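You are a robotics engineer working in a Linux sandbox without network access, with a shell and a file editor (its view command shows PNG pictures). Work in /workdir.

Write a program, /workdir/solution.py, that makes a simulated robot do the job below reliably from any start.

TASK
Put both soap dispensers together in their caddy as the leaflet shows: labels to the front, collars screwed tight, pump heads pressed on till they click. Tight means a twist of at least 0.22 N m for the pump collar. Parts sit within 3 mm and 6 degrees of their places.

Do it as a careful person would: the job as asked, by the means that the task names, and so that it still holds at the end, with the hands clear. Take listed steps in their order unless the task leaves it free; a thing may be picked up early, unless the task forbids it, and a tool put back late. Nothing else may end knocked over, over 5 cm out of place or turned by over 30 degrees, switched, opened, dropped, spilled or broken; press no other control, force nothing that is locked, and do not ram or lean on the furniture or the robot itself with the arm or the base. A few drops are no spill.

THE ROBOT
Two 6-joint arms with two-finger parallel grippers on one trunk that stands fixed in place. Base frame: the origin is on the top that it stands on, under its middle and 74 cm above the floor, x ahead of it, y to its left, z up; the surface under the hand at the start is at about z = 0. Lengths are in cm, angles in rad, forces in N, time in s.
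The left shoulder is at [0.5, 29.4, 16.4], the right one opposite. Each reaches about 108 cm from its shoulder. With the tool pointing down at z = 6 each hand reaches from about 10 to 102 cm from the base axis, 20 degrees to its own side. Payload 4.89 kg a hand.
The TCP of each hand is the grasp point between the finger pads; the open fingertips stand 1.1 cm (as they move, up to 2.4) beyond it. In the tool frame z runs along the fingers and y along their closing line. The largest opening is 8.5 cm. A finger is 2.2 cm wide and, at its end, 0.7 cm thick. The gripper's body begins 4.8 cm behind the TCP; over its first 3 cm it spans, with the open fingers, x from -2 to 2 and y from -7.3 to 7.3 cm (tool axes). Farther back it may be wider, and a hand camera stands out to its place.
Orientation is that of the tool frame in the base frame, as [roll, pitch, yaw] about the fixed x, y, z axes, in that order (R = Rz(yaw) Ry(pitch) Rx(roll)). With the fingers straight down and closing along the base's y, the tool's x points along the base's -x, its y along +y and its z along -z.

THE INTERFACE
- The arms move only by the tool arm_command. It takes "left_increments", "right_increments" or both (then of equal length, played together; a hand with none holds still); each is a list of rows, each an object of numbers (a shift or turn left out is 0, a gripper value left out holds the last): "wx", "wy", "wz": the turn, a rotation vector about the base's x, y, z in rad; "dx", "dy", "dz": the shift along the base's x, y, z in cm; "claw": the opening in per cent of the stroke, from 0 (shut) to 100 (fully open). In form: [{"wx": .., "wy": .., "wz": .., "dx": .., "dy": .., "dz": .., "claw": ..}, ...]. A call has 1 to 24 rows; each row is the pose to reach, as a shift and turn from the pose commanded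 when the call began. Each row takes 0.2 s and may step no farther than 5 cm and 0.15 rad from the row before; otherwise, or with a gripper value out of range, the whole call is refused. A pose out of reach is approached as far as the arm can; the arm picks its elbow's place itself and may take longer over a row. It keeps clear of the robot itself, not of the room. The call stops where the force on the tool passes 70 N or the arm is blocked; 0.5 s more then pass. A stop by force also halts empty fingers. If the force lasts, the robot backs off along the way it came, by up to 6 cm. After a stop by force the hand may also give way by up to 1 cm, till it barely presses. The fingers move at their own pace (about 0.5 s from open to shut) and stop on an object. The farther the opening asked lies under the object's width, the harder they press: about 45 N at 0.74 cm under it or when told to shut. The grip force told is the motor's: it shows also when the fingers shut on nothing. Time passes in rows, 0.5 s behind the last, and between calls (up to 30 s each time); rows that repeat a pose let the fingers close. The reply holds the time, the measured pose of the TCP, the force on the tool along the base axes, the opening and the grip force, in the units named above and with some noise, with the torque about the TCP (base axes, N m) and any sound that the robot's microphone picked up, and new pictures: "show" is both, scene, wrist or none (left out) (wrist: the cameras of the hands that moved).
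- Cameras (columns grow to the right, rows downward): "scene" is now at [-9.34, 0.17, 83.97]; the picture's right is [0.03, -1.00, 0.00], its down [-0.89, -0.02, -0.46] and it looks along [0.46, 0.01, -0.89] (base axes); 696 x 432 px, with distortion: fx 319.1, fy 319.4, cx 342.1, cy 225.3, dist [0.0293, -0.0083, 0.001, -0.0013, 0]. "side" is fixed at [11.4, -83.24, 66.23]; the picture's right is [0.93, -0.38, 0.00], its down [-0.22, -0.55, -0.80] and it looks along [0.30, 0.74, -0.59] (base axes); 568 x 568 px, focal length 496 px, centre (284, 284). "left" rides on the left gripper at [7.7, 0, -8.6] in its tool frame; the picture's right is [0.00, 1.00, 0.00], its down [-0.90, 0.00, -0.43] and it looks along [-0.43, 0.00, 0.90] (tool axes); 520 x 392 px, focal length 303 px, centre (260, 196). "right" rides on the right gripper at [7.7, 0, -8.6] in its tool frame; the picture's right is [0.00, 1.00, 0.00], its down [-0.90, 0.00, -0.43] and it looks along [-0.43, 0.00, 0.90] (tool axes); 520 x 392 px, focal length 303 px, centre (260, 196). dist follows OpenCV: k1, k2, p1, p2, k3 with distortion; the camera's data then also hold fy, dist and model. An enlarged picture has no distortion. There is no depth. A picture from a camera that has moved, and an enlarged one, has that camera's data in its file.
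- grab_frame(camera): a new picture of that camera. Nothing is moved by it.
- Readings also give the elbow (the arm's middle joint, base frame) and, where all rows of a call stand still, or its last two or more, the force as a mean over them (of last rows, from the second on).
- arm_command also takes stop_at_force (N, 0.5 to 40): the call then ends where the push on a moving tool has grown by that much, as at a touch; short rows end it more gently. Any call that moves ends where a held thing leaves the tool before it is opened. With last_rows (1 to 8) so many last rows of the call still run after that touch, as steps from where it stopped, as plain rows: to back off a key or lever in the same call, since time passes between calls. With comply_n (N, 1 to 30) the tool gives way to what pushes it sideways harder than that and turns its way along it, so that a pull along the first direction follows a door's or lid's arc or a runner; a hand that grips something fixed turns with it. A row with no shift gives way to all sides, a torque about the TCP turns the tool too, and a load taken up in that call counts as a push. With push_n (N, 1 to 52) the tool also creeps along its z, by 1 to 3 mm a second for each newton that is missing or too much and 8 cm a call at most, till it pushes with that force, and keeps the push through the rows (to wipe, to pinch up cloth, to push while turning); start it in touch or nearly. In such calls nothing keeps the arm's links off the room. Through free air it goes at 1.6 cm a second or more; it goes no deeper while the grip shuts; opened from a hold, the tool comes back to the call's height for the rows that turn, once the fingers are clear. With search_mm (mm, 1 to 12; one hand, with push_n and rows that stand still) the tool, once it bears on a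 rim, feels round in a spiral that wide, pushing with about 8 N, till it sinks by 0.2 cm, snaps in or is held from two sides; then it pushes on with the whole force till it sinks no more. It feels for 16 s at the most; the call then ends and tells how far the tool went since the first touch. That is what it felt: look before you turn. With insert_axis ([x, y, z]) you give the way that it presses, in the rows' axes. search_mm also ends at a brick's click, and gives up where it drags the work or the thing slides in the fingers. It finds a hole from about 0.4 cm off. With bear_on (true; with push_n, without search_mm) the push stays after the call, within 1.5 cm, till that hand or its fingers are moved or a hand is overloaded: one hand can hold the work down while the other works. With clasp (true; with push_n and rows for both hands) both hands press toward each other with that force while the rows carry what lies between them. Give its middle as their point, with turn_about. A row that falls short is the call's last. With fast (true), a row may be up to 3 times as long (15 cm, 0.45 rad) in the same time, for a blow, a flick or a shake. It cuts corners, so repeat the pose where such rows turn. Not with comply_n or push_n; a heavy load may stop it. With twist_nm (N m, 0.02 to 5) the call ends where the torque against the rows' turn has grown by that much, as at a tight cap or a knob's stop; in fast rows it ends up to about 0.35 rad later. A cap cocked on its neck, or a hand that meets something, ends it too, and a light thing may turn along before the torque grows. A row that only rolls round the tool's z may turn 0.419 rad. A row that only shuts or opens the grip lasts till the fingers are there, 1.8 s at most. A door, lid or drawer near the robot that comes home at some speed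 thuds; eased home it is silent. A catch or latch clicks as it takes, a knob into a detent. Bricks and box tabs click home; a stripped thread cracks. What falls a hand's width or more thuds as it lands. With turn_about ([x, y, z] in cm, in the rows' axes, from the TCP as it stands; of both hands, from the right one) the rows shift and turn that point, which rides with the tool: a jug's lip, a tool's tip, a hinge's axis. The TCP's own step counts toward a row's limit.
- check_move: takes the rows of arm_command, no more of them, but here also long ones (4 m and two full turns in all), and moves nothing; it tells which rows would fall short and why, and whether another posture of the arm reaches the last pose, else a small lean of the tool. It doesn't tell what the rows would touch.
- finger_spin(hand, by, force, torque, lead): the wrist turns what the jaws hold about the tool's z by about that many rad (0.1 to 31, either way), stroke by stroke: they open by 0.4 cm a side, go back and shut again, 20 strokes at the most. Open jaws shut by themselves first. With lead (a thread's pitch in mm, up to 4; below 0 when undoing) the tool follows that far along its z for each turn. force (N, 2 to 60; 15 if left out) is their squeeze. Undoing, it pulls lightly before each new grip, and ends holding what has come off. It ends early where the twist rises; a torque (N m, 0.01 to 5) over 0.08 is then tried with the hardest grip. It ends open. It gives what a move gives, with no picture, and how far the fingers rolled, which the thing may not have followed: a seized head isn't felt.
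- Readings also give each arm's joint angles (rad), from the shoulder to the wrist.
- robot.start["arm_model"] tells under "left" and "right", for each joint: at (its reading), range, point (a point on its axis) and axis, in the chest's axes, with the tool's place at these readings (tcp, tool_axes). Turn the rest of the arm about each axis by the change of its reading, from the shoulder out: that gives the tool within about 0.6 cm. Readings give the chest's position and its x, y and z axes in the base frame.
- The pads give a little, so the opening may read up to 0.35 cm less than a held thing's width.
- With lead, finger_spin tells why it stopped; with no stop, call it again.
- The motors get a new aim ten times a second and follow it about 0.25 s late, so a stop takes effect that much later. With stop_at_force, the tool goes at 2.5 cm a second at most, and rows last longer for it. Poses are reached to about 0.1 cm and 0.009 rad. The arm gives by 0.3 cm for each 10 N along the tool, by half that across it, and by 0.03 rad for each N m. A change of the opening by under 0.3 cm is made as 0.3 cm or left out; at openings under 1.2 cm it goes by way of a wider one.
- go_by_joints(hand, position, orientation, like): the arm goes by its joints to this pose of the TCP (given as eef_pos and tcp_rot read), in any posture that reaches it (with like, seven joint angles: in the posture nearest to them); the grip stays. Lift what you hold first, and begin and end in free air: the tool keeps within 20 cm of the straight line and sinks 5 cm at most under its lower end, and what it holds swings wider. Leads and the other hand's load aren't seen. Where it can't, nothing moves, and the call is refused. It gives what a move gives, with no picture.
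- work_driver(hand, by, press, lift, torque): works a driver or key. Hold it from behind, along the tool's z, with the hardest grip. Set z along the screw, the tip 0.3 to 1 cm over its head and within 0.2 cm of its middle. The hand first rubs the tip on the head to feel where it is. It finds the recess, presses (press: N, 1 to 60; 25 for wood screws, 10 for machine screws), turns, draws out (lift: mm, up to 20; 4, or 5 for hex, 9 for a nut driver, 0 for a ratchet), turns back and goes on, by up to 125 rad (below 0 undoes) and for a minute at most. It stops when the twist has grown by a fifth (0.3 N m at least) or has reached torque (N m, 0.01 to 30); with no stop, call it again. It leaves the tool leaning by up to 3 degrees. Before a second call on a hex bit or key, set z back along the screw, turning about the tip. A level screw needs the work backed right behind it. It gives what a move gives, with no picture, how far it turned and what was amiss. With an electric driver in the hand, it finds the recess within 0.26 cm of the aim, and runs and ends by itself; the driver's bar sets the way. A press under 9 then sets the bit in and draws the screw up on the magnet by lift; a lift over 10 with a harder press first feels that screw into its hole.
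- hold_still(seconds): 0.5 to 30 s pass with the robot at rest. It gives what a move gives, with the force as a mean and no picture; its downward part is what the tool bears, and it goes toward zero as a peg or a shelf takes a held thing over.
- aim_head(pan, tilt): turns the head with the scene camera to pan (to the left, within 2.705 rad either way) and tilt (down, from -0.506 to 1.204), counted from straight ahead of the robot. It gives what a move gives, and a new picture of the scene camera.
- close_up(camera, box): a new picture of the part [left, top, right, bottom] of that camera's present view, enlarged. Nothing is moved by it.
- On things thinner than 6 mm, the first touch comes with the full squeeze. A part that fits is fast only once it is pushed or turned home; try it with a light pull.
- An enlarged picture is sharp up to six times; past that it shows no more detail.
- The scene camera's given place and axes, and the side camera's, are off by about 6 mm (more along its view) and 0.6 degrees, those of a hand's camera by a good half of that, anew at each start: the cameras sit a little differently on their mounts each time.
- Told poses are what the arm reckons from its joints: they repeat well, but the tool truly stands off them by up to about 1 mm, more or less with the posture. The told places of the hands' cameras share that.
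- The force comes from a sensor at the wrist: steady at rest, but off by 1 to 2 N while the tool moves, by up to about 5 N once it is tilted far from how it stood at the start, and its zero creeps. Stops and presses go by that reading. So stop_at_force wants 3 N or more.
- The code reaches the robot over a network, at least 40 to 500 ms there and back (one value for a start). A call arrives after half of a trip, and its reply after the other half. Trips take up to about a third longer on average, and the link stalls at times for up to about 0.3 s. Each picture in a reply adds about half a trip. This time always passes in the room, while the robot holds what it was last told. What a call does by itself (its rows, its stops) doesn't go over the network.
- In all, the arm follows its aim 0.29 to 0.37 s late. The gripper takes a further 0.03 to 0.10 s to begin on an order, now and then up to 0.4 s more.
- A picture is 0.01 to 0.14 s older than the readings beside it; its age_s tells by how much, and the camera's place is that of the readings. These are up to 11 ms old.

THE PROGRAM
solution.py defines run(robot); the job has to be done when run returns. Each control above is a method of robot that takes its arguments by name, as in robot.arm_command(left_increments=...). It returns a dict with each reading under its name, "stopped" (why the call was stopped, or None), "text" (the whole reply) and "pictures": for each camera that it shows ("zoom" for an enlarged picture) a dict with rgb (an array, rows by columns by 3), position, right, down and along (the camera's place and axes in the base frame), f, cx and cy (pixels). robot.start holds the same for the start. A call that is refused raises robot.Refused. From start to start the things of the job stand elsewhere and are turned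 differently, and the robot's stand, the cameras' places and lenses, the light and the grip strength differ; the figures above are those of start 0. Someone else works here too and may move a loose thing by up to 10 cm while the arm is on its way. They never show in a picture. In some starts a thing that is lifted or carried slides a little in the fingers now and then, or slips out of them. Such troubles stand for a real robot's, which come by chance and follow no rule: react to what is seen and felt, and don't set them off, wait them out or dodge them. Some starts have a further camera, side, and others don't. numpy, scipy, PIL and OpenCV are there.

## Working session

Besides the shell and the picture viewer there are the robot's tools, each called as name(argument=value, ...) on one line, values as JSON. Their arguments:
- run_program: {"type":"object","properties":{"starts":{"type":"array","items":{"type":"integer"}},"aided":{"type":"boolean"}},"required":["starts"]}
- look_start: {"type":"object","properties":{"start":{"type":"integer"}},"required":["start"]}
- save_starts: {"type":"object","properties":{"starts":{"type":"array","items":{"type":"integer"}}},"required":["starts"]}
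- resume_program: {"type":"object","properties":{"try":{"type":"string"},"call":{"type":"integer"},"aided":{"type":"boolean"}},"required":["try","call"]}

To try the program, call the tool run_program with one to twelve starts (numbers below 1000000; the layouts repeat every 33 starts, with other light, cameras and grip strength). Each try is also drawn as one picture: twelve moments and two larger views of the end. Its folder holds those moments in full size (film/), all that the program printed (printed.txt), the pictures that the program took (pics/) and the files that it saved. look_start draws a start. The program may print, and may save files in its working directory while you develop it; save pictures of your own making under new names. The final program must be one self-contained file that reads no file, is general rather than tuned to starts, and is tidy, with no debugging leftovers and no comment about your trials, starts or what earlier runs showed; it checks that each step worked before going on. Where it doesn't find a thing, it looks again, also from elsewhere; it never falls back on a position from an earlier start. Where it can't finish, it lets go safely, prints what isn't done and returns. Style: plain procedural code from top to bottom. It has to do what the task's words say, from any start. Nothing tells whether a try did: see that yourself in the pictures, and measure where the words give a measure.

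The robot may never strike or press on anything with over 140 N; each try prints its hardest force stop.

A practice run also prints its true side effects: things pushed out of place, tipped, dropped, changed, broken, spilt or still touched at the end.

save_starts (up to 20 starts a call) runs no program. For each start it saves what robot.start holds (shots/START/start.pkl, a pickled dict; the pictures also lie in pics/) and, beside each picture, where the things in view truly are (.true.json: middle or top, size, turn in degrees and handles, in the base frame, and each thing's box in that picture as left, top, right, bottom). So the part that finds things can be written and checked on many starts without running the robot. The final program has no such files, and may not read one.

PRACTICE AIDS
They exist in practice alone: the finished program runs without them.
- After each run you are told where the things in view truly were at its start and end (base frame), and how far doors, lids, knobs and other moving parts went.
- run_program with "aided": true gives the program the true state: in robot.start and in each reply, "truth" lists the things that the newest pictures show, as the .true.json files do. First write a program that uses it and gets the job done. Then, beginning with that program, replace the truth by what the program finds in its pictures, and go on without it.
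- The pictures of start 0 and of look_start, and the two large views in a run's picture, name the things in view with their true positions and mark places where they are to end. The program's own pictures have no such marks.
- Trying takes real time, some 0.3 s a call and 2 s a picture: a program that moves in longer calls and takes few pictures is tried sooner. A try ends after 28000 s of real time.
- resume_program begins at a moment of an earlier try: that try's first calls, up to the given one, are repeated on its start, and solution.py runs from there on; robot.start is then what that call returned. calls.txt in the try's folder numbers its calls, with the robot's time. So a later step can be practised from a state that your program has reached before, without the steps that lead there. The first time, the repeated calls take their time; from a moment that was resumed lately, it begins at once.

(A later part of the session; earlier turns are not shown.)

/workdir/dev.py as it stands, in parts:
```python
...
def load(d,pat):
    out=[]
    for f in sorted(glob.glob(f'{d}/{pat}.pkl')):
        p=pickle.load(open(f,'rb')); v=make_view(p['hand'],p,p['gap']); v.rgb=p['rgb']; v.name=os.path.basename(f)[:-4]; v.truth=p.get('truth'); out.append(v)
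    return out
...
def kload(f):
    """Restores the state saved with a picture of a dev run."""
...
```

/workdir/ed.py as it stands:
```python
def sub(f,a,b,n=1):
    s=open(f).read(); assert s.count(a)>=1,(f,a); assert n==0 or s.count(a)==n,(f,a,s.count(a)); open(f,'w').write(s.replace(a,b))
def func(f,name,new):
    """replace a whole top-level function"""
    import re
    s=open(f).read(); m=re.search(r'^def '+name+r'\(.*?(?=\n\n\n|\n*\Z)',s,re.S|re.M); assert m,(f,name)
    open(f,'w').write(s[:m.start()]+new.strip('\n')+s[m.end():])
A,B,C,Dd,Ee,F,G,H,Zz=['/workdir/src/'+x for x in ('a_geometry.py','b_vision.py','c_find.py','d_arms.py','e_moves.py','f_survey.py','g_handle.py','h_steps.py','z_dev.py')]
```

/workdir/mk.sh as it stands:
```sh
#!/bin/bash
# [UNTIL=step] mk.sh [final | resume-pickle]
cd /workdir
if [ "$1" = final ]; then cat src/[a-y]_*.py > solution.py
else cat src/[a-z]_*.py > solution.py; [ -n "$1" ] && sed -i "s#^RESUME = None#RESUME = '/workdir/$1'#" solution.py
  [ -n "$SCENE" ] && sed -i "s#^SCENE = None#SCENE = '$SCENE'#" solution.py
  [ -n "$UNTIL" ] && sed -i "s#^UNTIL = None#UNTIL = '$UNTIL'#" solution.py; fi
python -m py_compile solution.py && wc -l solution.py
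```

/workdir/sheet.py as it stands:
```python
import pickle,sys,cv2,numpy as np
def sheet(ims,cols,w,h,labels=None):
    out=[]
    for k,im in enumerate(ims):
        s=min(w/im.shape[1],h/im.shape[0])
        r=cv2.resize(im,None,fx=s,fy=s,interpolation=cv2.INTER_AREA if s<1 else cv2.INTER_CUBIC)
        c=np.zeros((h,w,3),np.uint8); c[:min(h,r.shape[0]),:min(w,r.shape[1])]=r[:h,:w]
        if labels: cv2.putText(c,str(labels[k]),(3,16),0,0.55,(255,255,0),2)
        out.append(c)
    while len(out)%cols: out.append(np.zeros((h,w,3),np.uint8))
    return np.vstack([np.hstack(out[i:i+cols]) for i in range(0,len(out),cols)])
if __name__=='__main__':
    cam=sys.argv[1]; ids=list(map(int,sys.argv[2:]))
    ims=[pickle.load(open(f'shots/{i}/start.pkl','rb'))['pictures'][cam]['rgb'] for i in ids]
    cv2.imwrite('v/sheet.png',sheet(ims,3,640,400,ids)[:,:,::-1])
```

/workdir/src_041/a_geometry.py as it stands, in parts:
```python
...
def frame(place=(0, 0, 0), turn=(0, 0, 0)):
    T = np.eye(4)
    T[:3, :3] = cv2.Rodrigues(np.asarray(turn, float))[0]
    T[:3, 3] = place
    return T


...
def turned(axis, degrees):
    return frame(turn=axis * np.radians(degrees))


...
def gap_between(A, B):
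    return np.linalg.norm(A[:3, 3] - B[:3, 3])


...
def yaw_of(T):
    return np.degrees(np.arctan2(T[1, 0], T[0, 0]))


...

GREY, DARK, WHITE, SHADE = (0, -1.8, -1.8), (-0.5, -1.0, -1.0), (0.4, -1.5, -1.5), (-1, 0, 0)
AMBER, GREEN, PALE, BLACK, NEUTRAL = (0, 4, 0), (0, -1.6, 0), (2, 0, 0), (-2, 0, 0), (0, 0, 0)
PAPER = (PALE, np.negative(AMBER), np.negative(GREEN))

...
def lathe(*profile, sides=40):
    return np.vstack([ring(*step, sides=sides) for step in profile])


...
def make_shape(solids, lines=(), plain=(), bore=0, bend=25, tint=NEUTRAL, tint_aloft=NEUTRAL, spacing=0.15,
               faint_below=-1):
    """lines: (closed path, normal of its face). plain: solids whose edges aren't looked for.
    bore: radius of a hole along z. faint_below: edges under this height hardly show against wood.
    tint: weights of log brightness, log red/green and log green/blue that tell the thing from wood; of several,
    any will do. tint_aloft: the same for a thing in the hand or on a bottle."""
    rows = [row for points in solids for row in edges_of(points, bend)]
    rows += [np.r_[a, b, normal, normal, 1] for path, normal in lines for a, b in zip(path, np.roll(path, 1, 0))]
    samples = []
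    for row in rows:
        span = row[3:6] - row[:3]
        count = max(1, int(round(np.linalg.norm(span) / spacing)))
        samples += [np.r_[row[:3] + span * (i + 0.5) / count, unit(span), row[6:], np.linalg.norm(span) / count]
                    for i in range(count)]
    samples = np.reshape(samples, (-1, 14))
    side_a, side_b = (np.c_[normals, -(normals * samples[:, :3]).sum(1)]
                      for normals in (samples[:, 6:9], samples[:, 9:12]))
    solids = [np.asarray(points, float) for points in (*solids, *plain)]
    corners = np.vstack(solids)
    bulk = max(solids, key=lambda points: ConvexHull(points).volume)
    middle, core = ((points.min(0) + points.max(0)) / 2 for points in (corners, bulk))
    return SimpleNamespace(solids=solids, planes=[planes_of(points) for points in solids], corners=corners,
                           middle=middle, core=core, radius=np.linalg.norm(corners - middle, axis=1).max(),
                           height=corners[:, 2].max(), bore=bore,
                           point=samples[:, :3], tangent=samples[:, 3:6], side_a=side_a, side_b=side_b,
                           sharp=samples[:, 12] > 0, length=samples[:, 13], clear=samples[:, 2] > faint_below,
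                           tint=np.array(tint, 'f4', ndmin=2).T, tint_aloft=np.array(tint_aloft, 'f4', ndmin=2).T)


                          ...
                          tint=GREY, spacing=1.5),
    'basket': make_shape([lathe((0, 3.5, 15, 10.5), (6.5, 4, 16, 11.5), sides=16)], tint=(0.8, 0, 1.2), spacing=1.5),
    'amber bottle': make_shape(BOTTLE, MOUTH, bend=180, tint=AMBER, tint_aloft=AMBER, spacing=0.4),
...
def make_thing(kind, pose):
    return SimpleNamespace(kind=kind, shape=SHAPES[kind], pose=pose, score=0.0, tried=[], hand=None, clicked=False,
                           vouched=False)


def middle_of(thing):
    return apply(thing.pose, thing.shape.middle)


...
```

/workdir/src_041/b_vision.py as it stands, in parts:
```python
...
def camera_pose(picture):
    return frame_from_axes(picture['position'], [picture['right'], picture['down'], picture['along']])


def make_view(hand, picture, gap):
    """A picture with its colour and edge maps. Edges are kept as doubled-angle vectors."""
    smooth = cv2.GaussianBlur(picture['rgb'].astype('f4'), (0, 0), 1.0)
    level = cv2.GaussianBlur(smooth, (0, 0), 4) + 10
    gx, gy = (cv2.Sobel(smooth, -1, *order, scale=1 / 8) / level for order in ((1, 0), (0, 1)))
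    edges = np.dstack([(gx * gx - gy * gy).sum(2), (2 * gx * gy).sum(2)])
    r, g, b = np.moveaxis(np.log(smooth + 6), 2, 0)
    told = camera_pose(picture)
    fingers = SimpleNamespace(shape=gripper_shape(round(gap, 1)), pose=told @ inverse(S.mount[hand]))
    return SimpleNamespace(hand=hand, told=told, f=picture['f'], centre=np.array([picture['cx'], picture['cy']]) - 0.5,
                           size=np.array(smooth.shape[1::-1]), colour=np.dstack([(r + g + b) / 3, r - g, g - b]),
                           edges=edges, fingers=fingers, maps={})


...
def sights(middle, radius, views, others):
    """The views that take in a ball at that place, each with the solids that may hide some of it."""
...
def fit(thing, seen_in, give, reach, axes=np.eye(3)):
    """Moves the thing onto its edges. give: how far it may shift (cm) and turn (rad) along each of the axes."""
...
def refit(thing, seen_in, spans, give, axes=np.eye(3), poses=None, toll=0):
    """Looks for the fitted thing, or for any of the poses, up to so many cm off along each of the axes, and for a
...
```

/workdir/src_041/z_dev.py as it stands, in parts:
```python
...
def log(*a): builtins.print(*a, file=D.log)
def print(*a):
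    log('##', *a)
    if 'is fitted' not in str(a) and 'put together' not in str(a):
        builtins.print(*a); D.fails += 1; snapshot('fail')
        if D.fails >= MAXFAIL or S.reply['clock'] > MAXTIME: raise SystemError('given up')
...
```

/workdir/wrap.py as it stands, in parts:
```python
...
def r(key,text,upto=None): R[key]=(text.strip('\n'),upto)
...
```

```bash
cd /workdir; python - <<'E'
from ed import *
sub(A,'''GREY, DARK, WHITE, SHADE = (0, -1.8, -1.8), (-0.5, -1.0, -1.0), (0.4, -1.5, -1.5), (-1, 0, 0)
AMBER, GREEN, PALE, BLACK, NEUTRAL = (0, 4, 0), (0, -1.6, 0), (2, 0, 0), (-2, 0, 0), (0, 0, 0)''','''GREY, DARK, WHITE, SHADE = (0, -1.8, -1.8, 0), (-0.5, -1, -1, 0), (0.4, -1.5, -1.5, 0), (-1, 0, 0, 0)
AMBER, GREEN, PALE, BLACK, NEUTRAL = (0, 4, 0, 0), (0, -1.6, 0, 0), (2, 0, 0, 0), (-1.2, 0, 0, -2), (0, 0, 0, 0)''')
sub(A,'''    tint: weights of log brightness, log red/green and log green/blue that tell the thing from wood; of several,
    any will do. tint_aloft: the same for a thing in the hand or on a bottle."""''','''    tint: weights of log brightness, log red/green, log green/blue and saturation that tell the thing from wood;
    of several, any will do. tint_aloft: the same for a thing in the hand or on a bottle."""''')
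sub(A,'''    'basket': make_shape([lathe((0, 3.5, 15, 10.5), (6.5, 4, 16, 11.5), sides=16)], tint=(0.8, 0, 1.2), spacing=1.5),''','''    'basket': make_shape([lathe((0, 3.5, 15, 10.5), (6.5, 4, 16, 11.5), sides=16)], tint=WICKER, spacing=1.5),''')
sub(A,'''PAPER = (PALE, np.negative(AMBER), np.negative(GREEN))''','''PAPER, WICKER = (PALE, np.negative(AMBER), np.negative(GREEN)), (0.8, 0, 1.2, 0)''')
sub(B,'''    told = camera_pose(picture)
''','''    colour = np.dstack([(r + g + b) / 3, r - g, g - b, np.hypot(r - g, g - b)])
    told = camera_pose(picture)
''')
sub(B,'''                           size=np.array(smooth.shape[1::-1]), colour=np.dstack([(r + g + b) / 3, r - g, g - b]),
                           edges=edges, fingers=fingers, maps={})''','''                           size=np.array(smooth.shape[1::-1]), colour=colour, edges=edges, fingers=fingers, maps={})''')
E
grep -n "def sights_of" -A12 src/*.py; grep -n "def is_aloft" -A5 src/*.py
cat > t_noz6.py <<'E'
import sys,re; sys.path.insert(0,'/workdir')
from dev import *
part=int(sys.argv[1])
items=[i for i in pickle.load(open('/workdir/noz2.p','rb')) if i['what']=='home'][part::2]
def home(v,seat):
    found=make_thing('head',seat); seen=sights(middle_of(found),3,[v],[])
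    fit(found, seen, (0.3, 0.3, 0.02, 0.002, 0.002, 0.1), 0.15)
    refit(found, seen, (0.7, 0.7, 0), (0.2, 0.2, 0.01, 0.03, 0.03, 0.1))
    return found
res=[]
for i in items:
    v=kload(i['f']); r=[]
    for off in (-7,0,7):
        seat=frame(i['at'])@turned(Z,i['yaw']+i['true']+off); f=home(v,seat); r+=[f.score,(yaw_of(f.pose)-i['yaw']-i['true']+180)%360-180]
    res.append(r)
    if max(abs(x) for x in r[1::2])>2.5 or min(r[::2])<0.28: print(i['f'][14:],np.round(r,2))
res=np.array(res); print(len(res),res.mean(0),res.std(0))
# no head there
fp=[]
for d in sorted(glob.glob('/workdir/runs/0[34][0-9]_start*'))[::-1][part:40:2]:
    if not os.path.exists(d+'/log.txt'): continue
    for l in open(d+'/log.txt'):
        m=re.match(r'(\d+) [LR] close_up',l)
        if m: n=int(m[1])
        m=re.match(r'    home True .* sleeve ([\d.]+) at\[(.*?)\] tilt([\d.]+) yaw(-?\d+)',l)
        if m and os.path.exists(f'{d}/k/{n:04d}.pkl'):
            v=kload(f'{d}/k/{n:04d}.pkl'); at=np.array(m[2].split(),float); at[2]=14.55
            seat=frame(at)@turned(Z,float(m[4])); f=home(v,seat); fp.append((f.score,gap_between(f.pose,seat),abs((yaw_of(f.pose)-float(m[4])+180)%360-180)))
print(np.array(sorted(fp))[-8:].round(2))
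E
time (OPENBLAS_NUM_THREADS=1 python t_noz6.py 0 & OPENBLAS_NUM_THREADS=1 python t_noz6.py 1; wait)
```

```text
src/c_find.py:25:def sights_of(thing, views, reach=0.5):
src/c_find.py-26-    return sights(middle_of(thing), thing.shape.radius + reach, views, all_but(thing))
src/c_find.py-27-
src/c_find.py-28-
src/c_find.py-29-def depth_in(thing, points):
src/c_find.py-30-    """The points' distances from the thing, at the least; below 0 inside it."""
src/c_find.py-31-    local = apply(inverse(thing.pose), points)
src/c_find.py-32-    return np.min([(local @ planes[:, :3].T + planes[:, 3]).max(1) for planes in thing.shape.planes], axis=0)
src/c_find.py-33-
src/c_find.py-34-
src/c_find.py-35-def ground_under(place):
src/c_find.py-36-    """The height of what a thing at that place would lie on."""
src/c_find.py-37-    for caddy, y in itertools.product(of_kind('caddy'), POCKETS.values()):
src/a_geometry.py:248:def is_aloft(shape, pose):
src/a_geometry.py-249-    return apply(pose, shape.corners)[:, 2].min() > 2.0
src/a_geometry.py-250-
src/a_geometry.py-251-
src/a_geometry.py-252-def tilt_of(pose):
src/a_geometry.py-253-    return angle_between(pose[:3, 2], Z)
030_start330/k/0411.pkl [ 0.44 -2.87  0.5  -0.14  0.52 -0.97]
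037_start437/k/0486.pkl [ 0.46 -3.09  0.45 -0.28  0.45 -0.3 ]
76 [ 0.547 -0.07   0.547  0.018  0.547  0.079] [0.054 0.804 0.048 0.475 0.052 0.652]
[[ 0.06  1.09  1.14]
 [ 0.08  0.11  1.  ]
 [ 0.08  1.09  0.83]
 [ 0.09  1.01 24.78]
 [ 0.1   0.85 24.64]
 [ 0.1   0.72 28.05]
 [ 0.1   1.1   8.35]
 [ 0.11  1.07 20.29]]
035_start373/k/0469.pkl [ 0.51 -3.24  0.55 -0.03  0.58 -1.06]
036_start414/k/0386.pkl [ 0.44 -3.    0.49 -0.18  0.47 -1.76]
037_start437/k/0509.pkl [ 0.37 -3.07  0.4  -0.2   0.41 -0.38]
77 [0.546 0.005 0.549 0.12  0.55  0.099] [0.055 0.987 0.053 0.5   0.055 0.643]
[[ 0.04  0.13  0.43]
 [ 0.05  0.88 25.62]
 [ 0.05  0.13  0.25]
 [ 0.05  0.11  1.81]
 [ 0.05  1.13 10.64]
 [ 0.06  0.91  1.51]
 [ 0.08  0.95 17.06]
 [ 0.09  0.75 12.35]]
real	0m48.988s
user	1m30.651s
sys	0m0.725s
```

```bash
cd /workdir; pkill -f mem.log; ./mk.sh final; rm -rf src_042; cp -r src src_042; cp solution.py final_042.py; wc -l solution.py; awk 'length>120' solution.py | wc -l; python -m pyflakes solution.py 2>&1 | head; python -c "import solution"; grep -n "open(\|pickle\|truth" solution.py | head; df -h /workdir | tail -1
```

```text
1893 solution.py
1893 solution.py
0
python3.13: No module named pyflakes
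/dev/vda        252G   18G   64G  23% /
```

run_program(starts=[561,562,563,564,565,566,567,568,569,570])

```text
start 561: the program ran to its end; ended at 743 s after 384 calls; force stops 0; side effects: none; picture: runs/042_start561/film.png
truly, at the start (base frame, cm): soap caddy middle [31.6, -1.8, 1.8], turned -76.0 degrees; hand soap bottle middle [26.4, 8.6, 5.3], turned 103.0 degrees; neck seal middle [30.4, 34.0, 1.4], turned -135.0 degrees; pump insert middle [43.5, -20.5, 8.1], turned -90.0 degrees; stem sleeve middle [17.2, 4.9, 0.6], turned -58.0 degrees; dish soap bottle middle [43.7, 41.1, 6.1], turned -130.0 degrees; neck seal middle [26.9, 24.2, 1.4], turned 69.0 degrees; pump insert middle [43.5, -29.5, 8.1], turned -90.0 degrees; stem sleeve middle [20.8, -25.7, 0.6], turned 8.0 degrees; pump collar middle [28.0, -17.0, 2.0], turned -90.0 degrees; pump head middle [34.7, -20.5, 2.1], turned -90.0 degrees; pump collar middle [28.0, -33.0, 2.0], turned -90.0 degrees; pump head middle [34.7, -29.5, 2.1], turned -90.0 degrees; leaflet middle [58.3, 0.0, 13.3], turned -93.0 degrees; pump board middle [36.0, -25.0, 5.7], turned -90.0 degrees; napkin middle [37.3, -53.3, 2.7], its own corners [[41.1, -53.1, 0.6], [45.0, -59.4, 2.5], [28.7, -66.2, 0.7], [29.4, -41.4, 4.4]], 36% lying open
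truly, at the end (base frame, cm): soap caddy middle [31.7, -1.8, 1.8], turned -78.0 degrees; hand soap bottle middle [30.7, 2.7, 6.5], turned -80.0 degrees; neck seal middle [30.7, 2.7, 11.9], turned 162.0 degrees; stem sleeve middle [30.7, 2.7, 13.4], turned -47.0 degrees; dish soap bottle middle [32.7, -6.3, 6.5], turned -80.0 degrees; neck seal middle [32.7, -6.3, 11.9], turned 33.0 degrees; pump insert middle [32.7, -6.3, 9.0], turned -48.0 degrees; stem sleeve middle [32.7, -6.3, 13.4], turned 36.0 degrees; pump collar middle [30.7, 2.7, 11.8], turned -77.0 degrees; pump head middle [29.4, 2.4, 15.6], turned -79.0 degrees; pump collar middle [32.7, -6.3, 11.8], turned -94.0 degrees; pump head middle [31.4, -6.6, 15.7], turned -78.0 degrees; napkin middle [37.3, -53.3, 2.7], its own corners [[41.1, -53.1, 0.6], [45.0, -59.4, 2.5], [28.7, -66.2, 0.7], [29.4, -41.4, 4.4]], 36% lying open; linen basket middle [37.0, -55.5, 3.3], turned -90.0 degrees
156 s: the bottle is fitted (amber bottle)
206 s: the bottle is fitted (green bottle)
233 s: the seal is fitted (amber bottle)
258 s: the seal is fitted (green bottle)
300 s: the insert is fitted (amber bottle)
338 s: the insert is fitted (green bottle)
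469 s: the collar is fitted (amber bottle)
616 s: the collar is fitted (green bottle)
644 s: the sleeve is fitted (amber bottle)
673 s: the sleeve is fitted (green bottle)
702 s: the head is fitted (amber bottle)
739 s: the head is fitted (green bottle)
Both dispensers are put together.

start 562: the program ran to its end; ended at 774 s after 382 calls; force stops 0; side effects: none; picture: runs/042_start562/film.png
truly, at the start (base frame, cm): soap caddy middle [34.0, 10.0, 1.8], turned -90.0 degrees; hand soap bottle middle [19.6, 5.2, 5.7], turned -55.0 degrees; neck seal middle [43.2, 38.1, 0.9], turned 110.0 degrees; pump insert middle [43.5, -10.5, 8.1], turned -90.0 degrees; stem sleeve middle [20.1, -2.7, 0.6], turned 57.0 degrees; dish soap bottle middle [34.3, 25.9, 6.7], turned -7.0 degrees; neck seal middle [44.6, 14.6, 0.4], turned 87.0 degrees; pump insert middle [43.5, -19.5, 8.1], turned -90.0 degrees; stem sleeve middle [33.0, -2.4, 0.6], turned -60.0 degrees; pump collar middle [28.0, -7.0, 2.0], turned -90.0 degrees; pump head middle [34.6, -10.5, 2.1], turned -90.0 degrees; pump collar middle [26.8, -22.2, 2.0], turned -109.0 degrees; pump head middle [34.6, -19.5, 2.1], turned -90.0 degrees; leaflet middle [59.8, 8.0, 13.3], turned -93.0 degrees; napkin middle [37.2, -43.3, 2.7], its own corners [[41.1, -43.1, 0.6], [45.0, -49.4, 2.5], [28.7, -56.2, 0.7], [29.4, -31.4, 4.4]], 36% lying open; pump board middle [36.0, -15.0, 5.7], turned -90.0 degrees
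truly, at the end (base frame, cm): soap caddy middle [34.0, 10.0, 1.8], turned -90.0 degrees; hand soap bottle middle [34.0, 14.6, 6.5], turned -92.0 degrees; neck seal middle [34.0, 5.4, 11.9], turned 77.0 degrees; pump insert middle [34.1, 14.7, 9.0], turned -84.0 degrees; stem sleeve middle [33.9, 5.4, 13.4], turned 51.0 degrees; dish soap bottle middle [34.0, 5.4, 6.5], turned -92.0 degrees; neck seal middle [34.1, 14.6, 11.9], turned 82.0 degrees; pump insert middle [33.9, 5.4, 9.0], turned -78.0 degrees; stem sleeve middle [34.0, 14.7, 13.4], turned -48.0 degrees; pump collar middle [34.0, 14.6, 11.8], turned -85.0 degrees; pump head middle [32.6, 5.4, 15.6], turned -92.0 degrees; pump collar middle [34.0, 5.4, 11.8], turned -99.0 degrees; pump head middle [32.7, 14.7, 15.7], turned -91.0 degrees; napkin middle [37.2, -43.3, 2.7], its own corners [[41.1, -43.1, 0.6], [45.0, -49.4, 2.5], [28.7, -56.2, 0.7], [29.4, -31.4, 4.4]], 36% lying open; linen basket middle [37.0, -45.5, 3.3], turned -90.0 degrees; bottle board middle [32.4, 32.3, 0.7], turned -91.0 degrees
155 s: the bottle is fitted (amber bottle)
199 s: the bottle is fitted (green bottle)
224 s: the seal is fitted (amber bottle)
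264 s: the seal is fitted (green bottle)
308 s: the insert is fitted (amber bottle)
349 s: the insert is fitted (green bottle)
504 s: the collar is fitted (amber bottle)
644 s: the collar is fitted (green bottle)
674 s: the sleeve is fitted (amber bottle)
704 s: the sleeve is fitted (green bottle)
738 s: the head is fitted (amber bottle)
770 s: the head is fitted (green bottle)
Both dispensers are put together.

start 563: the program ran to its end; ended at 790 s after 383 calls; force stops 0; side effects: none; picture: runs/042_start563/film.png
truly, at the start (base frame, cm): soap caddy middle [34.0, 10.0, 1.8], turned -90.0 degrees; hand soap bottle middle [40.4, 50.9, 6.1], turned 62.0 degrees; neck seal middle [20.1, 31.5, 0.4], turned 143.0 degrees; pump insert middle [43.5, -10.5, 8.1], turned -90.0 degrees; stem sleeve middle [24.6, 5.2, 0.6], turned -50.0 degrees; dish soap bottle middle [21.3, 19.1, 5.7], turned 124.0 degrees; neck seal middle [44.1, 6.8, 0.4], turned 46.0 degrees; pump insert middle [43.5, -19.5, 8.1], turned -90.0 degrees; stem sleeve middle [20.8, 3.8, 0.6], turned 32.0 degrees; pump collar middle [28.0, -7.0, 2.0], turned -90.0 degrees; pump head middle [34.6, -10.5, 2.1], turned -90.0 degrees; pump collar middle [29.3, -24.4, 2.0], turned 6.0 degrees; pump head middle [34.6, -19.5, 2.1], turned -90.0 degrees; leaflet middle [60.8, 7.6, 13.3], turned -81.0 degrees; pump board middle [36.0, -15.0, 5.7], turned -90.0 degrees; napkin middle [37.2, -43.3, 2.7], its own corners [[41.1, -43.1, 0.6], [45.0, -49.4, 2.5], [28.7, -56.2, 0.7], [29.4, -31.4, 4.4]], 36% lying open
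truly, at the end (base frame, cm): soap caddy middle [34.0, 10.0, 1.8], turned -91.0 degrees; hand soap bottle middle [34.1, 14.6, 6.5], turned -93.0 degrees; neck seal middle [34.0, 14.6, 11.9], turned 124.0 degrees; pump insert middle [34.0, 5.4, 9.0], turned -76.0 degrees; stem sleeve middle [33.9, 5.4, 13.4], turned -60.0 degrees; dish soap bottle middle [34.0, 5.4, 6.5], turned -93.0 degrees; neck seal middle [34.0, 5.4, 11.9], turned 27.0 degrees; pump insert middle [34.0, 14.6, 9.0], turned -52.0 degrees; stem sleeve middle [34.1, 14.6, 13.4], turned 24.0 degrees; pump collar middle [34.0, 5.4, 11.8], turned -100.0 degrees; pump head middle [32.6, 5.4, 15.6], turned -91.0 degrees; pump collar middle [34.1, 14.6, 11.8], turned 32.0 degrees; pump head middle [32.7, 14.6, 15.7], turned -92.0 degrees; napkin middle [37.2, -43.3, 2.7], its own corners [[41.1, -43.1, 0.6], [45.0, -49.4, 2.5], [28.7, -56.2, 0.7], [29.4, -31.4, 4.4]], 36% lying open; linen basket middle [37.0, -45.5, 3.3], turned -90.0 degrees
163 s: the bottle is fitted (green bottle)
229 s: the bottle is fitted (amber bottle)
255 s: the seal is fitted (green bottle)
293 s: the seal is fitted (amber bottle)
333 s: the insert is fitted (green bottle)
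378 s: the insert is fitted (amber bottle)
515 s: the collar is fitted (green bottle)
656 s: the collar is fitted (amber bottle)
687 s: the sleeve is fitted (green bottle)
717 s: the sleeve is fitted (amber bottle)
750 s: the head is fitted (green bottle)
785 s: the head is fitted (amber bottle)
Both dispensers are put together.

start 564: the program ran to its end; ended at 842 s after 390 calls; force stops 0; side effects: none; picture: runs/042_start564/film.png
truly, at the start (base frame, cm): soap caddy middle [35.5, 14.4, 1.8], turned -102.0 degrees; hand soap bottle middle [19.8, 40.8, 5.7], turned -94.0 degrees; neck seal middle [23.3, 22.6, 0.4], turned 36.0 degrees; pump insert middle [42.5, -5.6, 8.1], turned -91.0 degrees; stem sleeve middle [24.2, 17.2, 0.6], turned -30.0 degrees; dish soap bottle middle [33.0, 32.6, 6.7], turned 76.0 degrees; neck seal middle [22.8, 7.6, 0.4], turned 170.0 degrees; pump insert middle [42.2, -14.6, 8.1], turned -91.0 degrees; stem sleeve middle [26.4, -25.5, 0.6], turned 177.0 degrees; pump collar middle [27.0, -1.7, 2.0], turned -91.0 degrees; pump head middle [33.6, -5.3, 2.1], turned -91.0 degrees; pump collar middle [26.7, -17.7, 2.0], turned -91.0 degrees; pump head middle [33.4, -14.3, 2.1], turned -91.0 degrees; leaflet middle [58.0, 13.6, 13.3], turned -91.0 degrees; napkin middle [37.3, -38.3, 2.7], its own corners [[41.1, -38.1, 0.6], [45.0, -44.4, 2.5], [28.7, -51.2, 0.7], [29.4, -26.4, 4.4]], 36% lying open; linen basket middle [37.0, -40.5, 3.3], turned -90.0 degrees
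truly, at the end (base frame, cm): soap caddy middle [35.5, 14.4, 1.8], turned -102.0 degrees; hand soap bottle middle [36.5, 18.9, 6.5], turned -104.0 degrees; neck seal middle [36.5, 18.9, 11.9], turned 37.0 degrees; pump insert middle [34.6, 9.9, 9.0], turned -85.0 degrees; stem sleeve middle [34.5, 9.9, 13.4], turned -29.0 degrees; dish soap bottle middle [34.6, 9.9, 6.5], turned -104.0 degrees; neck seal middle [34.6, 9.9, 11.9], turned -174.0 degrees; pump insert middle [36.5, 18.9, 9.0], turned -63.0 degrees; stem sleeve middle [36.5, 19.0, 13.4], turned -132.0 degrees; pump collar middle [34.6, 9.9, 11.8], turned -89.0 degrees; pump head middle [35.2, 19.2, 15.7], turned -104.0 degrees; pump collar middle [36.5, 18.9, 11.8], turned -79.0 degrees; pump head middle [33.3, 10.3, 15.7], turned -104.0 degrees; bottle board middle [33.1, 39.0, 0.7], turned -104.0 degrees; leaflet middle [68.4, -29.0, 93.3], turned -90.0 degrees
178 s: the bottle is fitted (green bottle)
249 s: the bottle is fitted (amber bottle)
288 s: the seal is fitted (green bottle)
316 s: the seal is fitted (amber bottle)
359 s: the insert is fitted (green bottle)
403 s: the insert is fitted (amber bottle)
544 s: the collar is fitted (green bottle)
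692 s: the collar is fitted (amber bottle)
732 s: the sleeve is fitted (green bottle)
768 s: the sleeve is fitted (amber bottle)
804 s: the head is fitted (green bottle)
838 s: the head is fitted (amber bottle)
Both dispensers are put together.

start 565: the program ran to its end; ended at 866 s after 420 calls; force stops 0; side effects: none; picture: runs/042_start565/film.png
truly, at the start (base frame, cm): soap caddy middle [34.5, -2.6, 1.8], turned -90.0 degrees; hand soap bottle middle [21.7, 28.4, 5.7], turned 177.0 degrees; neck seal middle [25.0, 15.0, 0.9], turned 147.0 degrees; pump insert middle [43.5, -20.5, 8.1], turned -90.0 degrees; stem sleeve middle [37.2, -15.0, 1.6], turned -20.0 degrees; dish soap bottle middle [38.5, 31.8, 6.7], turned -51.0 degrees; neck seal middle [39.2, 23.8, 1.4], turned -169.0 degrees; pump insert middle [43.5, -29.5, 8.1], turned -90.0 degrees; stem sleeve middle [45.3, -3.2, 0.6], turned 5.0 degrees; pump collar middle [26.9, -16.1, 2.0], turned 42.0 degrees; pump head middle [34.6, -20.5, 2.1], turned -90.0 degrees; pump collar middle [28.0, -33.0, 2.0], turned -90.0 degrees; pump head middle [34.6, -29.5, 2.1], turned -90.0 degrees; leaflet middle [59.4, -1.1, 13.3], turned -85.0 degrees; napkin middle [37.2, -53.3, 2.7], its own corners [[41.1, -53.1, 0.6], [45.0, -59.4, 2.5], [28.7, -66.2, 0.7], [29.4, -41.4, 4.4]], 36% lying open; linen basket middle [37.0, -55.5, 3.3], turned -90.0 degrees
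truly, at the end (base frame, cm): soap caddy middle [34.5, -2.6, 1.8], turned -90.0 degrees; hand soap bottle middle [34.5, 2.1, 6.5], turned -92.0 degrees; pump insert middle [34.5, 2.0, 9.0], turned -65.0 degrees; stem sleeve middle [34.6, -7.1, 13.4], turned -6.0 degrees; dish soap bottle middle [34.6, -7.1, 6.5], turned -92.0 degrees; neck seal middle [34.5, 2.1, 11.9], turned 157.0 degrees; pump insert middle [34.5, -7.1, 9.0], turned -63.0 degrees; stem sleeve middle [34.5, 2.1, 13.4], turned 16.0 degrees; pump collar middle [34.6, -7.1, 11.8], turned 22.0 degrees; pump head middle [33.2, 2.1, 15.7], turned -91.0 degrees; pump collar middle [34.5, 2.1, 11.8], turned -76.0 degrees; pump head middle [33.2, -7.1, 15.7], turned -91.0 degrees; napkin middle [37.2, -53.3, 2.7], its own corners [[41.1, -53.1, 0.6], [45.0, -59.4, 2.5], [28.7, -66.2, 0.7], [29.4, -41.4, 4.4]], 36% lying open; linen basket middle [37.0, -55.5, 3.3], turned -90.0 degrees
174 s: the bottle is fitted (amber bottle)
231 s: the bottle is fitted (green bottle)
259 s: the seal is fitted (amber bottle)
317 s: the seal is fitted (green bottle)
364 s: the insert is fitted (amber bottle)
406 s: the insert is fitted (green bottle)
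564 s: the collar is fitted (amber bottle)
712 s: the collar is fitted (green bottle)
743 s: the sleeve is fitted (amber bottle)
773 s: the sleeve is fitted (green bottle)
828 s: the head is fitted (amber bottle)
862 s: the head is fitted (green bottle)
Both dispensers are put together.

start 566: the program ran to its end; ended at 995 s after 455 calls; force stops 0; side effects: none; picture: runs/042_start566/film.png
truly, at the start (base frame, cm): soap caddy middle [32.9, 13.5, 1.8], turned -108.0 degrees; hand soap bottle middle [21.8, 58.2, 2.7], turned 91.0 degrees; neck seal middle [29.0, 40.5, 1.4], turned 88.0 degrees; pump insert middle [43.5, -5.5, 8.1], turned -90.0 degrees; stem sleeve middle [21.0, -18.5, 0.6], turned -82.0 degrees; dish soap bottle middle [19.6, 40.0, 6.1], turned 143.0 degrees; neck seal middle [42.8, 24.6, 0.4], turned -3.0 degrees; pump insert middle [43.5, -14.5, 8.1], turned -90.0 degrees; stem sleeve middle [19.4, 6.7, 0.6], turned 151.0 degrees; pump collar middle [28.0, -2.0, 2.0], turned -90.0 degrees; pump head middle [34.6, -5.5, 2.1], turned -90.0 degrees; pump collar middle [28.0, -18.0, 2.0], turned -90.0 degrees; pump head middle [34.6, -14.5, 2.1], turned -90.0 degrees; leaflet middle [57.8, 14.2, 13.3], turned -92.0 degrees; pump board middle [36.0, -10.0, 5.7], turned -90.0 degrees; bottle board middle [32.8, 40.6, 0.7], turned -83.0 degrees
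truly, at the end (base frame, cm): soap caddy middle [32.9, 13.5, 1.8], turned -108.0 degrees; hand soap bottle middle [34.3, 17.9, 6.5], turned -110.0 degrees; neck seal middle [34.4, 17.9, 11.9], turned 71.0 degrees; pump insert middle [34.3, 17.9, 9.0], turned -72.0 degrees; stem sleeve middle [34.3, 17.9, 13.4], turned -63.0 degrees; dish soap bottle middle [31.6, 9.2, 6.5], turned -109.0 degrees; neck seal middle [31.6, 9.2, 11.9], turned -36.0 degrees; pump insert middle [31.6, 9.1, 9.0], turned -68.0 degrees; stem sleeve middle [31.6, 9.2, 13.4], turned 161.0 degrees; pump collar middle [31.6, 9.2, 11.8], turned -99.0 degrees; pump head middle [30.3, 9.6, 15.7], turned -108.0 degrees; pump collar middle [34.3, 17.9, 11.8], turned -73.0 degrees; pump head middle [33.1, 18.3, 15.6], turned -109.0 degrees; napkin middle [37.2, -38.3, 2.7], its own corners [[41.1, -38.1, 0.6], [45.0, -44.4, 2.5], [28.7, -51.2, 0.7], [29.4, -26.4, 4.4]], 36% lying open; linen basket middle [37.0, -40.5, 3.3], turned -90.0 degrees; bottle board middle [32.8, 40.6, 0.7], turned -83.0 degrees
206 s: the bottle is fitted (green bottle)
371 s: the bottle is fitted (amber bottle)
401 s: the seal is fitted (green bottle)
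444 s: the seal is fitted (amber bottle)
495 s: the insert is fitted (green bottle)
539 s: the insert is fitted (amber bottle)
683 s: the collar is fitted (green bottle)
829 s: the collar is fitted (amber bottle)
874 s: the sleeve is fitted (green bottle)
914 s: the sleeve is fitted (amber bottle)
952 s: the head is fitted (green bottle)
989 s: the head is fitted (amber bottle)
Both dispensers are put together.

start 567: the program ran to its end; ended at 1179 s after 604 calls; force stops 0; side effects: none; picture: runs/042_start567/film.png
truly, at the start (base frame, cm): soap caddy middle [35.1, 19.9, 1.8], turned -89.0 degrees; hand soap bottle middle [24.6, 15.8, 5.7], turned 69.0 degrees; neck seal middle [45.8, 52.2, 0.9], turned -143.0 degrees; pump insert middle [41.3, 0.9, 8.1], turned -89.0 degrees; stem sleeve middle [25.8, -8.4, 1.6], turned -72.0 degrees; dish soap bottle middle [36.9, 52.6, 6.7], turned 31.0 degrees; neck seal middle [18.4, 24.0, 0.4], turned -68.0 degrees; pump insert middle [41.5, -8.1, 8.1], turned -89.0 degrees; stem sleeve middle [37.7, 3.9, 1.6], turned -67.0 degrees; pump collar middle [25.7, 4.1, 2.0], turned -89.0 degrees; pump head middle [32.4, 0.7, 2.1], turned -89.0 degrees; pump collar middle [25.2, -12.9, 2.0], turned 171.0 degrees; pump head middle [32.6, -8.3, 2.1], turned -89.0 degrees; leaflet middle [57.3, 20.7, 13.3], turned -89.0 degrees; pump board middle [33.9, -3.8, 5.7], turned -89.0 degrees; bottle board middle [35.0, 44.0, 0.7], turned -90.0 degrees
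truly, at the end (base frame, cm): soap caddy middle [35.1, 19.9, 1.8], turned -89.0 degrees; hand soap bottle middle [35.1, 24.5, 6.5], turned -91.0 degrees; neck seal middle [35.1, 15.3, 11.9], turned 171.0 degrees; pump insert middle [35.1, 15.3, 9.0], turned -83.0 degrees; stem sleeve middle [35.1, 15.3, 13.4], turned -10.0 degrees; dish soap bottle middle [35.1, 15.3, 6.5], turned -92.0 degrees; neck seal middle [35.1, 24.5, 11.9], turned -85.0 degrees; pump insert middle [35.0, 24.6, 9.0], turned -64.0 degrees; stem sleeve middle [35.0, 24.6, 13.4], turned -36.0 degrees; pump collar middle [35.1, 24.5, 11.8], turned 111.0 degrees; pump head middle [33.8, 15.3, 15.7], turned -90.0 degrees; pump collar middle [35.1, 15.3, 11.8], turned 96.0 degrees; pump head middle [33.7, 24.6, 15.7], turned -92.0 degrees; napkin middle [37.2, -33.3, 2.7], its own corners [[41.1, -33.1, 0.6], [45.0, -39.4, 2.5], [28.7, -46.2, 0.7], [29.4, -21.4, 4.4]], 36% lying open; linen basket middle [37.0, -35.5, 3.3], turned -90.0 degrees; bottle board middle [35.0, 44.0, 0.7], turned -90.0 degrees
190 s: the bottle is fitted (amber bottle)
259 s: the bottle is fitted (green bottle)
296 s: the seal is fitted (amber bottle)
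369 s: the seal is fitted (green bottle)
415 s: the insert is fitted (amber bottle)
456 s: the insert is fitted (green bottle)
599 s: the collar is fitted (amber bottle)
744 s: the collar is fitted (green bottle)
760 s: the sleeve slipped out of the fingers
878 s: the sleeve is fitted (amber bottle)
898 s: the sleeve is not where it was seen
908 s: the sleeve is not where it was seen
1059 s: the sleeve is fitted (green bottle)
1094 s: the head is fitted (amber bottle)
1143 s: the head does not sit as it should
1172 s: the head is fitted (green bottle)
Both dispensers are put together.

start 568: the program ran to its end; ended at 733 s after 399 calls; force stops 0; side effects: none; picture: runs/042_start568/film.png
truly, at the start (base frame, cm): soap caddy middle [36.3, 10.5, 1.8], turned -74.0 degrees; hand soap bottle middle [22.8, 16.1, 5.7], turned 125.0 degrees; neck seal middle [39.9, 36.3, 1.4], turned -15.0 degrees; pump insert middle [43.5, -10.5, 8.1], turned -90.0 degrees; stem sleeve middle [22.1, -7.1, 0.6], turned -106.0 degrees; dish soap bottle middle [42.9, 46.1, 5.7], turned 137.0 degrees; neck seal middle [20.2, 25.8, 0.4], turned 103.0 degrees; pump insert middle [43.5, -19.5, 8.1], turned -90.0 degrees; stem sleeve middle [23.0, 5.9, 0.6], turned -84.0 degrees; pump collar middle [28.0, -7.0, 2.0], turned -90.0 degrees; pump head middle [35.0, -11.6, 2.1], turned 98.0 degrees; pump collar middle [28.0, -23.0, 2.0], turned -90.0 degrees; pump head middle [34.6, -19.5, 2.1], turned -90.0 degrees; leaflet middle [58.1, 10.6, 13.3], turned -89.0 degrees; bottle board middle [35.3, 32.6, 0.7], turned -92.0 degrees; pump board middle [36.0, -15.0, 5.7], turned -90.0 degrees
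truly, at the end (base frame, cm): soap caddy middle [36.4, 10.5, 1.8], turned -75.0 degrees; hand soap bottle middle [35.2, 15.0, 6.5], turned -77.0 degrees; neck seal middle [35.3, 14.9, 11.9], turned -47.0 degrees; pump insert middle [37.6, 6.0, 9.0], turned -78.0 degrees; stem sleeve middle [35.2, 15.0, 13.4], turned -137.0 degrees; dish soap bottle middle [37.5, 6.0, 6.5], turned -78.0 degrees; neck seal middle [37.6, 6.1, 11.9], turned 71.0 degrees; pump insert middle [35.3, 15.0, 9.0], turned -74.0 degrees; stem sleeve middle [37.5, 6.1, 13.4], turned -92.0 degrees; pump collar middle [35.2, 15.0, 11.8], turned -109.0 degrees; pump head middle [33.9, 14.6, 15.7], turned -76.0 degrees; pump collar middle [37.5, 6.0, 11.8], turned -82.0 degrees; pump head middle [36.3, 5.7, 15.7], turned -76.0 degrees; napkin middle [37.2, -43.3, 2.7], its own corners [[41.1, -43.1, 0.6], [45.0, -49.4, 2.5], [28.7, -56.2, 0.7], [29.4, -31.4, 4.4]], 36% lying open; linen basket middle [37.0, -45.5, 3.3], turned -90.0 degrees
161 s: the bottle is fitted (amber bottle)
223 s: the bottle is fitted (green bottle)
247 s: the seal is fitted (amber bottle)
283 s: the seal is fitted (green bottle)
321 s: the insert is fitted (amber bottle)
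361 s: the insert is fitted (green bottle)
471 s: the collar is fitted (amber bottle)
605 s: the collar is fitted (green bottle)
633 s: the sleeve is fitted (amber bottle)
660 s: the sleeve is fitted (green bottle)
695 s: the head is fitted (amber bottle)
729 s: the head is fitted (green bottle)
Both dispensers are put together.

start 569: the program ran to its end; ended at 1380 s after 811 calls; force stops 0; side effects: none; picture: runs/042_start569/film.png
truly, at the start (base frame, cm): soap caddy middle [35.6, 9.3, 1.8], turned -72.0 degrees; hand soap bottle middle [15.2, 27.6, 2.7], turned -91.0 degrees; neck seal middle [16.9, 13.9, 0.4], turned -179.0 degrees; pump insert middle [43.5, -10.5, 8.1], turned -90.0 degrees; stem sleeve middle [50.7, -14.3, 0.6], turned -161.0 degrees; dish soap bottle middle [20.6, 43.0, 5.7], turned -73.0 degrees; neck seal middle [24.8, 3.1, 0.4], turned 137.0 degrees; pump insert middle [43.5, -19.5, 8.1], turned -90.0 degrees; stem sleeve middle [39.5, -9.0, 1.6], turned 179.0 degrees; pump collar middle [28.0, -7.0, 2.0], turned -90.0 degrees; pump head middle [34.6, -10.5, 2.1], turned -90.0 degrees; pump collar middle [28.0, -23.0, 2.0], turned -90.0 degrees; pump head middle [34.6, -19.5, 2.1], turned -90.0 degrees; leaflet middle [57.0, 10.0, 13.3], turned -90.0 degrees; pump board middle [36.0, -15.0, 5.7], turned -90.0 degrees; napkin middle [37.2, -43.3, 2.7], its own corners [[41.1, -43.1, 0.6], [45.0, -49.4, 2.5], [28.7, -56.2, 0.7], [29.4, -31.4, 4.4]], 36% lying open
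truly, at the end (base frame, cm): soap caddy middle [35.5, 9.3, 1.8], turned -73.0 degrees; hand soap bottle middle [34.2, 13.7, 6.5], turned -76.0 degrees; neck seal middle [34.2, 13.7, 11.9], turned -167.0 degrees; pump insert middle [34.2, 13.7, 9.0], turned -69.0 degrees; stem sleeve middle [34.2, 13.7, 13.4], turned -121.0 degrees; dish soap bottle middle [36.9, 4.9, 6.5], turned -76.0 degrees; neck seal middle [36.8, 4.9, 11.9], turned 152.0 degrees; pump insert middle [36.8, 4.9, 9.0], turned -78.0 degrees; stem sleeve middle [39.6, -9.0, 1.6], turned 179.0 degrees; pump collar middle [36.9, 4.9, 11.8], turned -99.0 degrees; pump head middle [34.7, -10.5, 2.1], turned -90.0 degrees; pump collar middle [34.2, 13.7, 11.8], turned -165.0 degrees; pump head middle [34.7, -19.5, 2.1], turned -90.0 degrees; napkin middle [37.2, -43.3, 2.7], its own corners [[41.1, -43.1, 0.6], [45.0, -49.4, 2.5], [28.7, -56.2, 0.7], [29.4, -31.4, 4.4]], 36% lying open; linen basket middle [37.0, -45.5, 3.3], turned -90.0 degrees; bottle board middle [33.6, 32.4, 0.7], turned -93.0 degrees
269 s: the bottle is fitted (amber bottle)
343 s: the bottle is fitted (green bottle)
376 s: the seal is fitted (amber bottle)
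400 s: the seal is fitted (green bottle)
440 s: the insert is fitted (amber bottle)
480 s: the insert is fitted (green bottle)
621 s: the collar is fitted (amber bottle)
756 s: the collar is fitted (green bottle)
790 s: the sleeve is fitted (amber bottle)
880 s: the sleeve is not where it was seen
887 s: the sleeve is not where it was seen
1112 s: the sleeve is not where it was seen
1120 s: the sleeve is not where it was seen
1198 s: the sleeve is not where it was seen
1279 s: the sleeve is not where it was seen
1290 s: the sleeve is not where it was seen
1373 s: the sleeve is not where it was seen
Not done: sleeve (green bottle), head (amber bottle), head (green bottle)

start 570: the program ran to its end; ended at 889 s after 456 calls; force stops 0; side effects: none; picture: runs/042_start570/film.png
truly, at the start (base frame, cm): soap caddy middle [33.4, 0.4, 1.8], turned -83.0 degrees; hand soap bottle middle [22.7, 41.9, 2.7], turned 16.0 degrees; neck seal middle [20.7, 20.2, 0.4], turned -2.0 degrees; pump insert middle [43.5, -20.5, 8.1], turned -90.0 degrees; stem sleeve middle [22.2, -15.8, 0.6], turned -17.0 degrees; dish soap bottle middle [34.8, 20.1, 6.7], turned 9.0 degrees; neck seal middle [54.0, 26.4, 0.4], turned 83.0 degrees; pump insert middle [43.5, -29.5, 8.1], turned -90.0 degrees; stem sleeve middle [21.9, -5.1, 0.6], turned 57.0 degrees; pump collar middle [29.5, -15.8, 2.0], turned -14.0 degrees; pump head middle [34.6, -20.5, 2.1], turned -90.0 degrees; pump collar middle [28.0, -33.0, 2.0], turned -90.0 degrees; pump head middle [34.6, -29.5, 2.1], turned -90.0 degrees; leaflet middle [59.4, 0.5, 13.3], turned -87.0 degrees; pump board middle [36.0, -25.0, 5.7], turned -90.0 degrees; bottle board middle [35.0, 24.0, 0.7], turned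 -90.0 degrees
truly, at the end (base frame, cm): soap caddy middle [33.4, 0.4, 1.8], turned -83.0 degrees; hand soap bottle middle [32.9, 5.0, 6.5], turned -86.0 degrees; neck seal middle [34.0, -4.2, 11.9], turned -24.0 degrees; pump insert middle [32.9, 5.1, 9.0], turned -60.0 degrees; stem sleeve middle [34.0, -4.1, 13.4], turned -13.0 degrees; dish soap bottle middle [33.9, -4.2, 6.5], turned -86.0 degrees; neck seal middle [32.9, 5.0, 11.9], turned 39.0 degrees; pump insert middle [33.9, -4.2, 9.0], turned -51.0 degrees; stem sleeve middle [32.9, 5.0, 13.4], turned 57.0 degrees; pump collar middle [32.9, 5.0, 11.8], turned -19.0 degrees; pump head middle [32.6, -4.3, 15.7], turned -85.0 degrees; pump collar middle [33.9, -4.2, 11.8], turned -84.0 degrees; pump head middle [31.6, 4.9, 15.7], turned -85.0 degrees; napkin middle [37.2, -53.3, 2.7], its own corners [[41.1, -53.1, 0.6], [45.0, -59.4, 2.5], [28.7, -66.2, 0.7], [29.4, -41.4, 4.4]], 36% lying open; linen basket middle [37.0, -55.5, 3.3], turned -90.0 degrees
145 s: the bottle is fitted (green bottle)
334 s: the bottle is fitted (amber bottle)
359 s: the seal is fitted (green bottle)
388 s: the seal is fitted (amber bottle)
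428 s: the insert is fitted (green bottle)
467 s: the insert is fitted (amber bottle)
633 s: the collar is fitted (green bottle)
772 s: the collar is fitted (amber bottle)
800 s: the sleeve is fitted (green bottle)
826 s: the sleeve is fitted (amber bottle)
855 s: the head is fitted (green bottle)
885 s: the head is fitted (amber bottle)
Both dispensers are put together.
```

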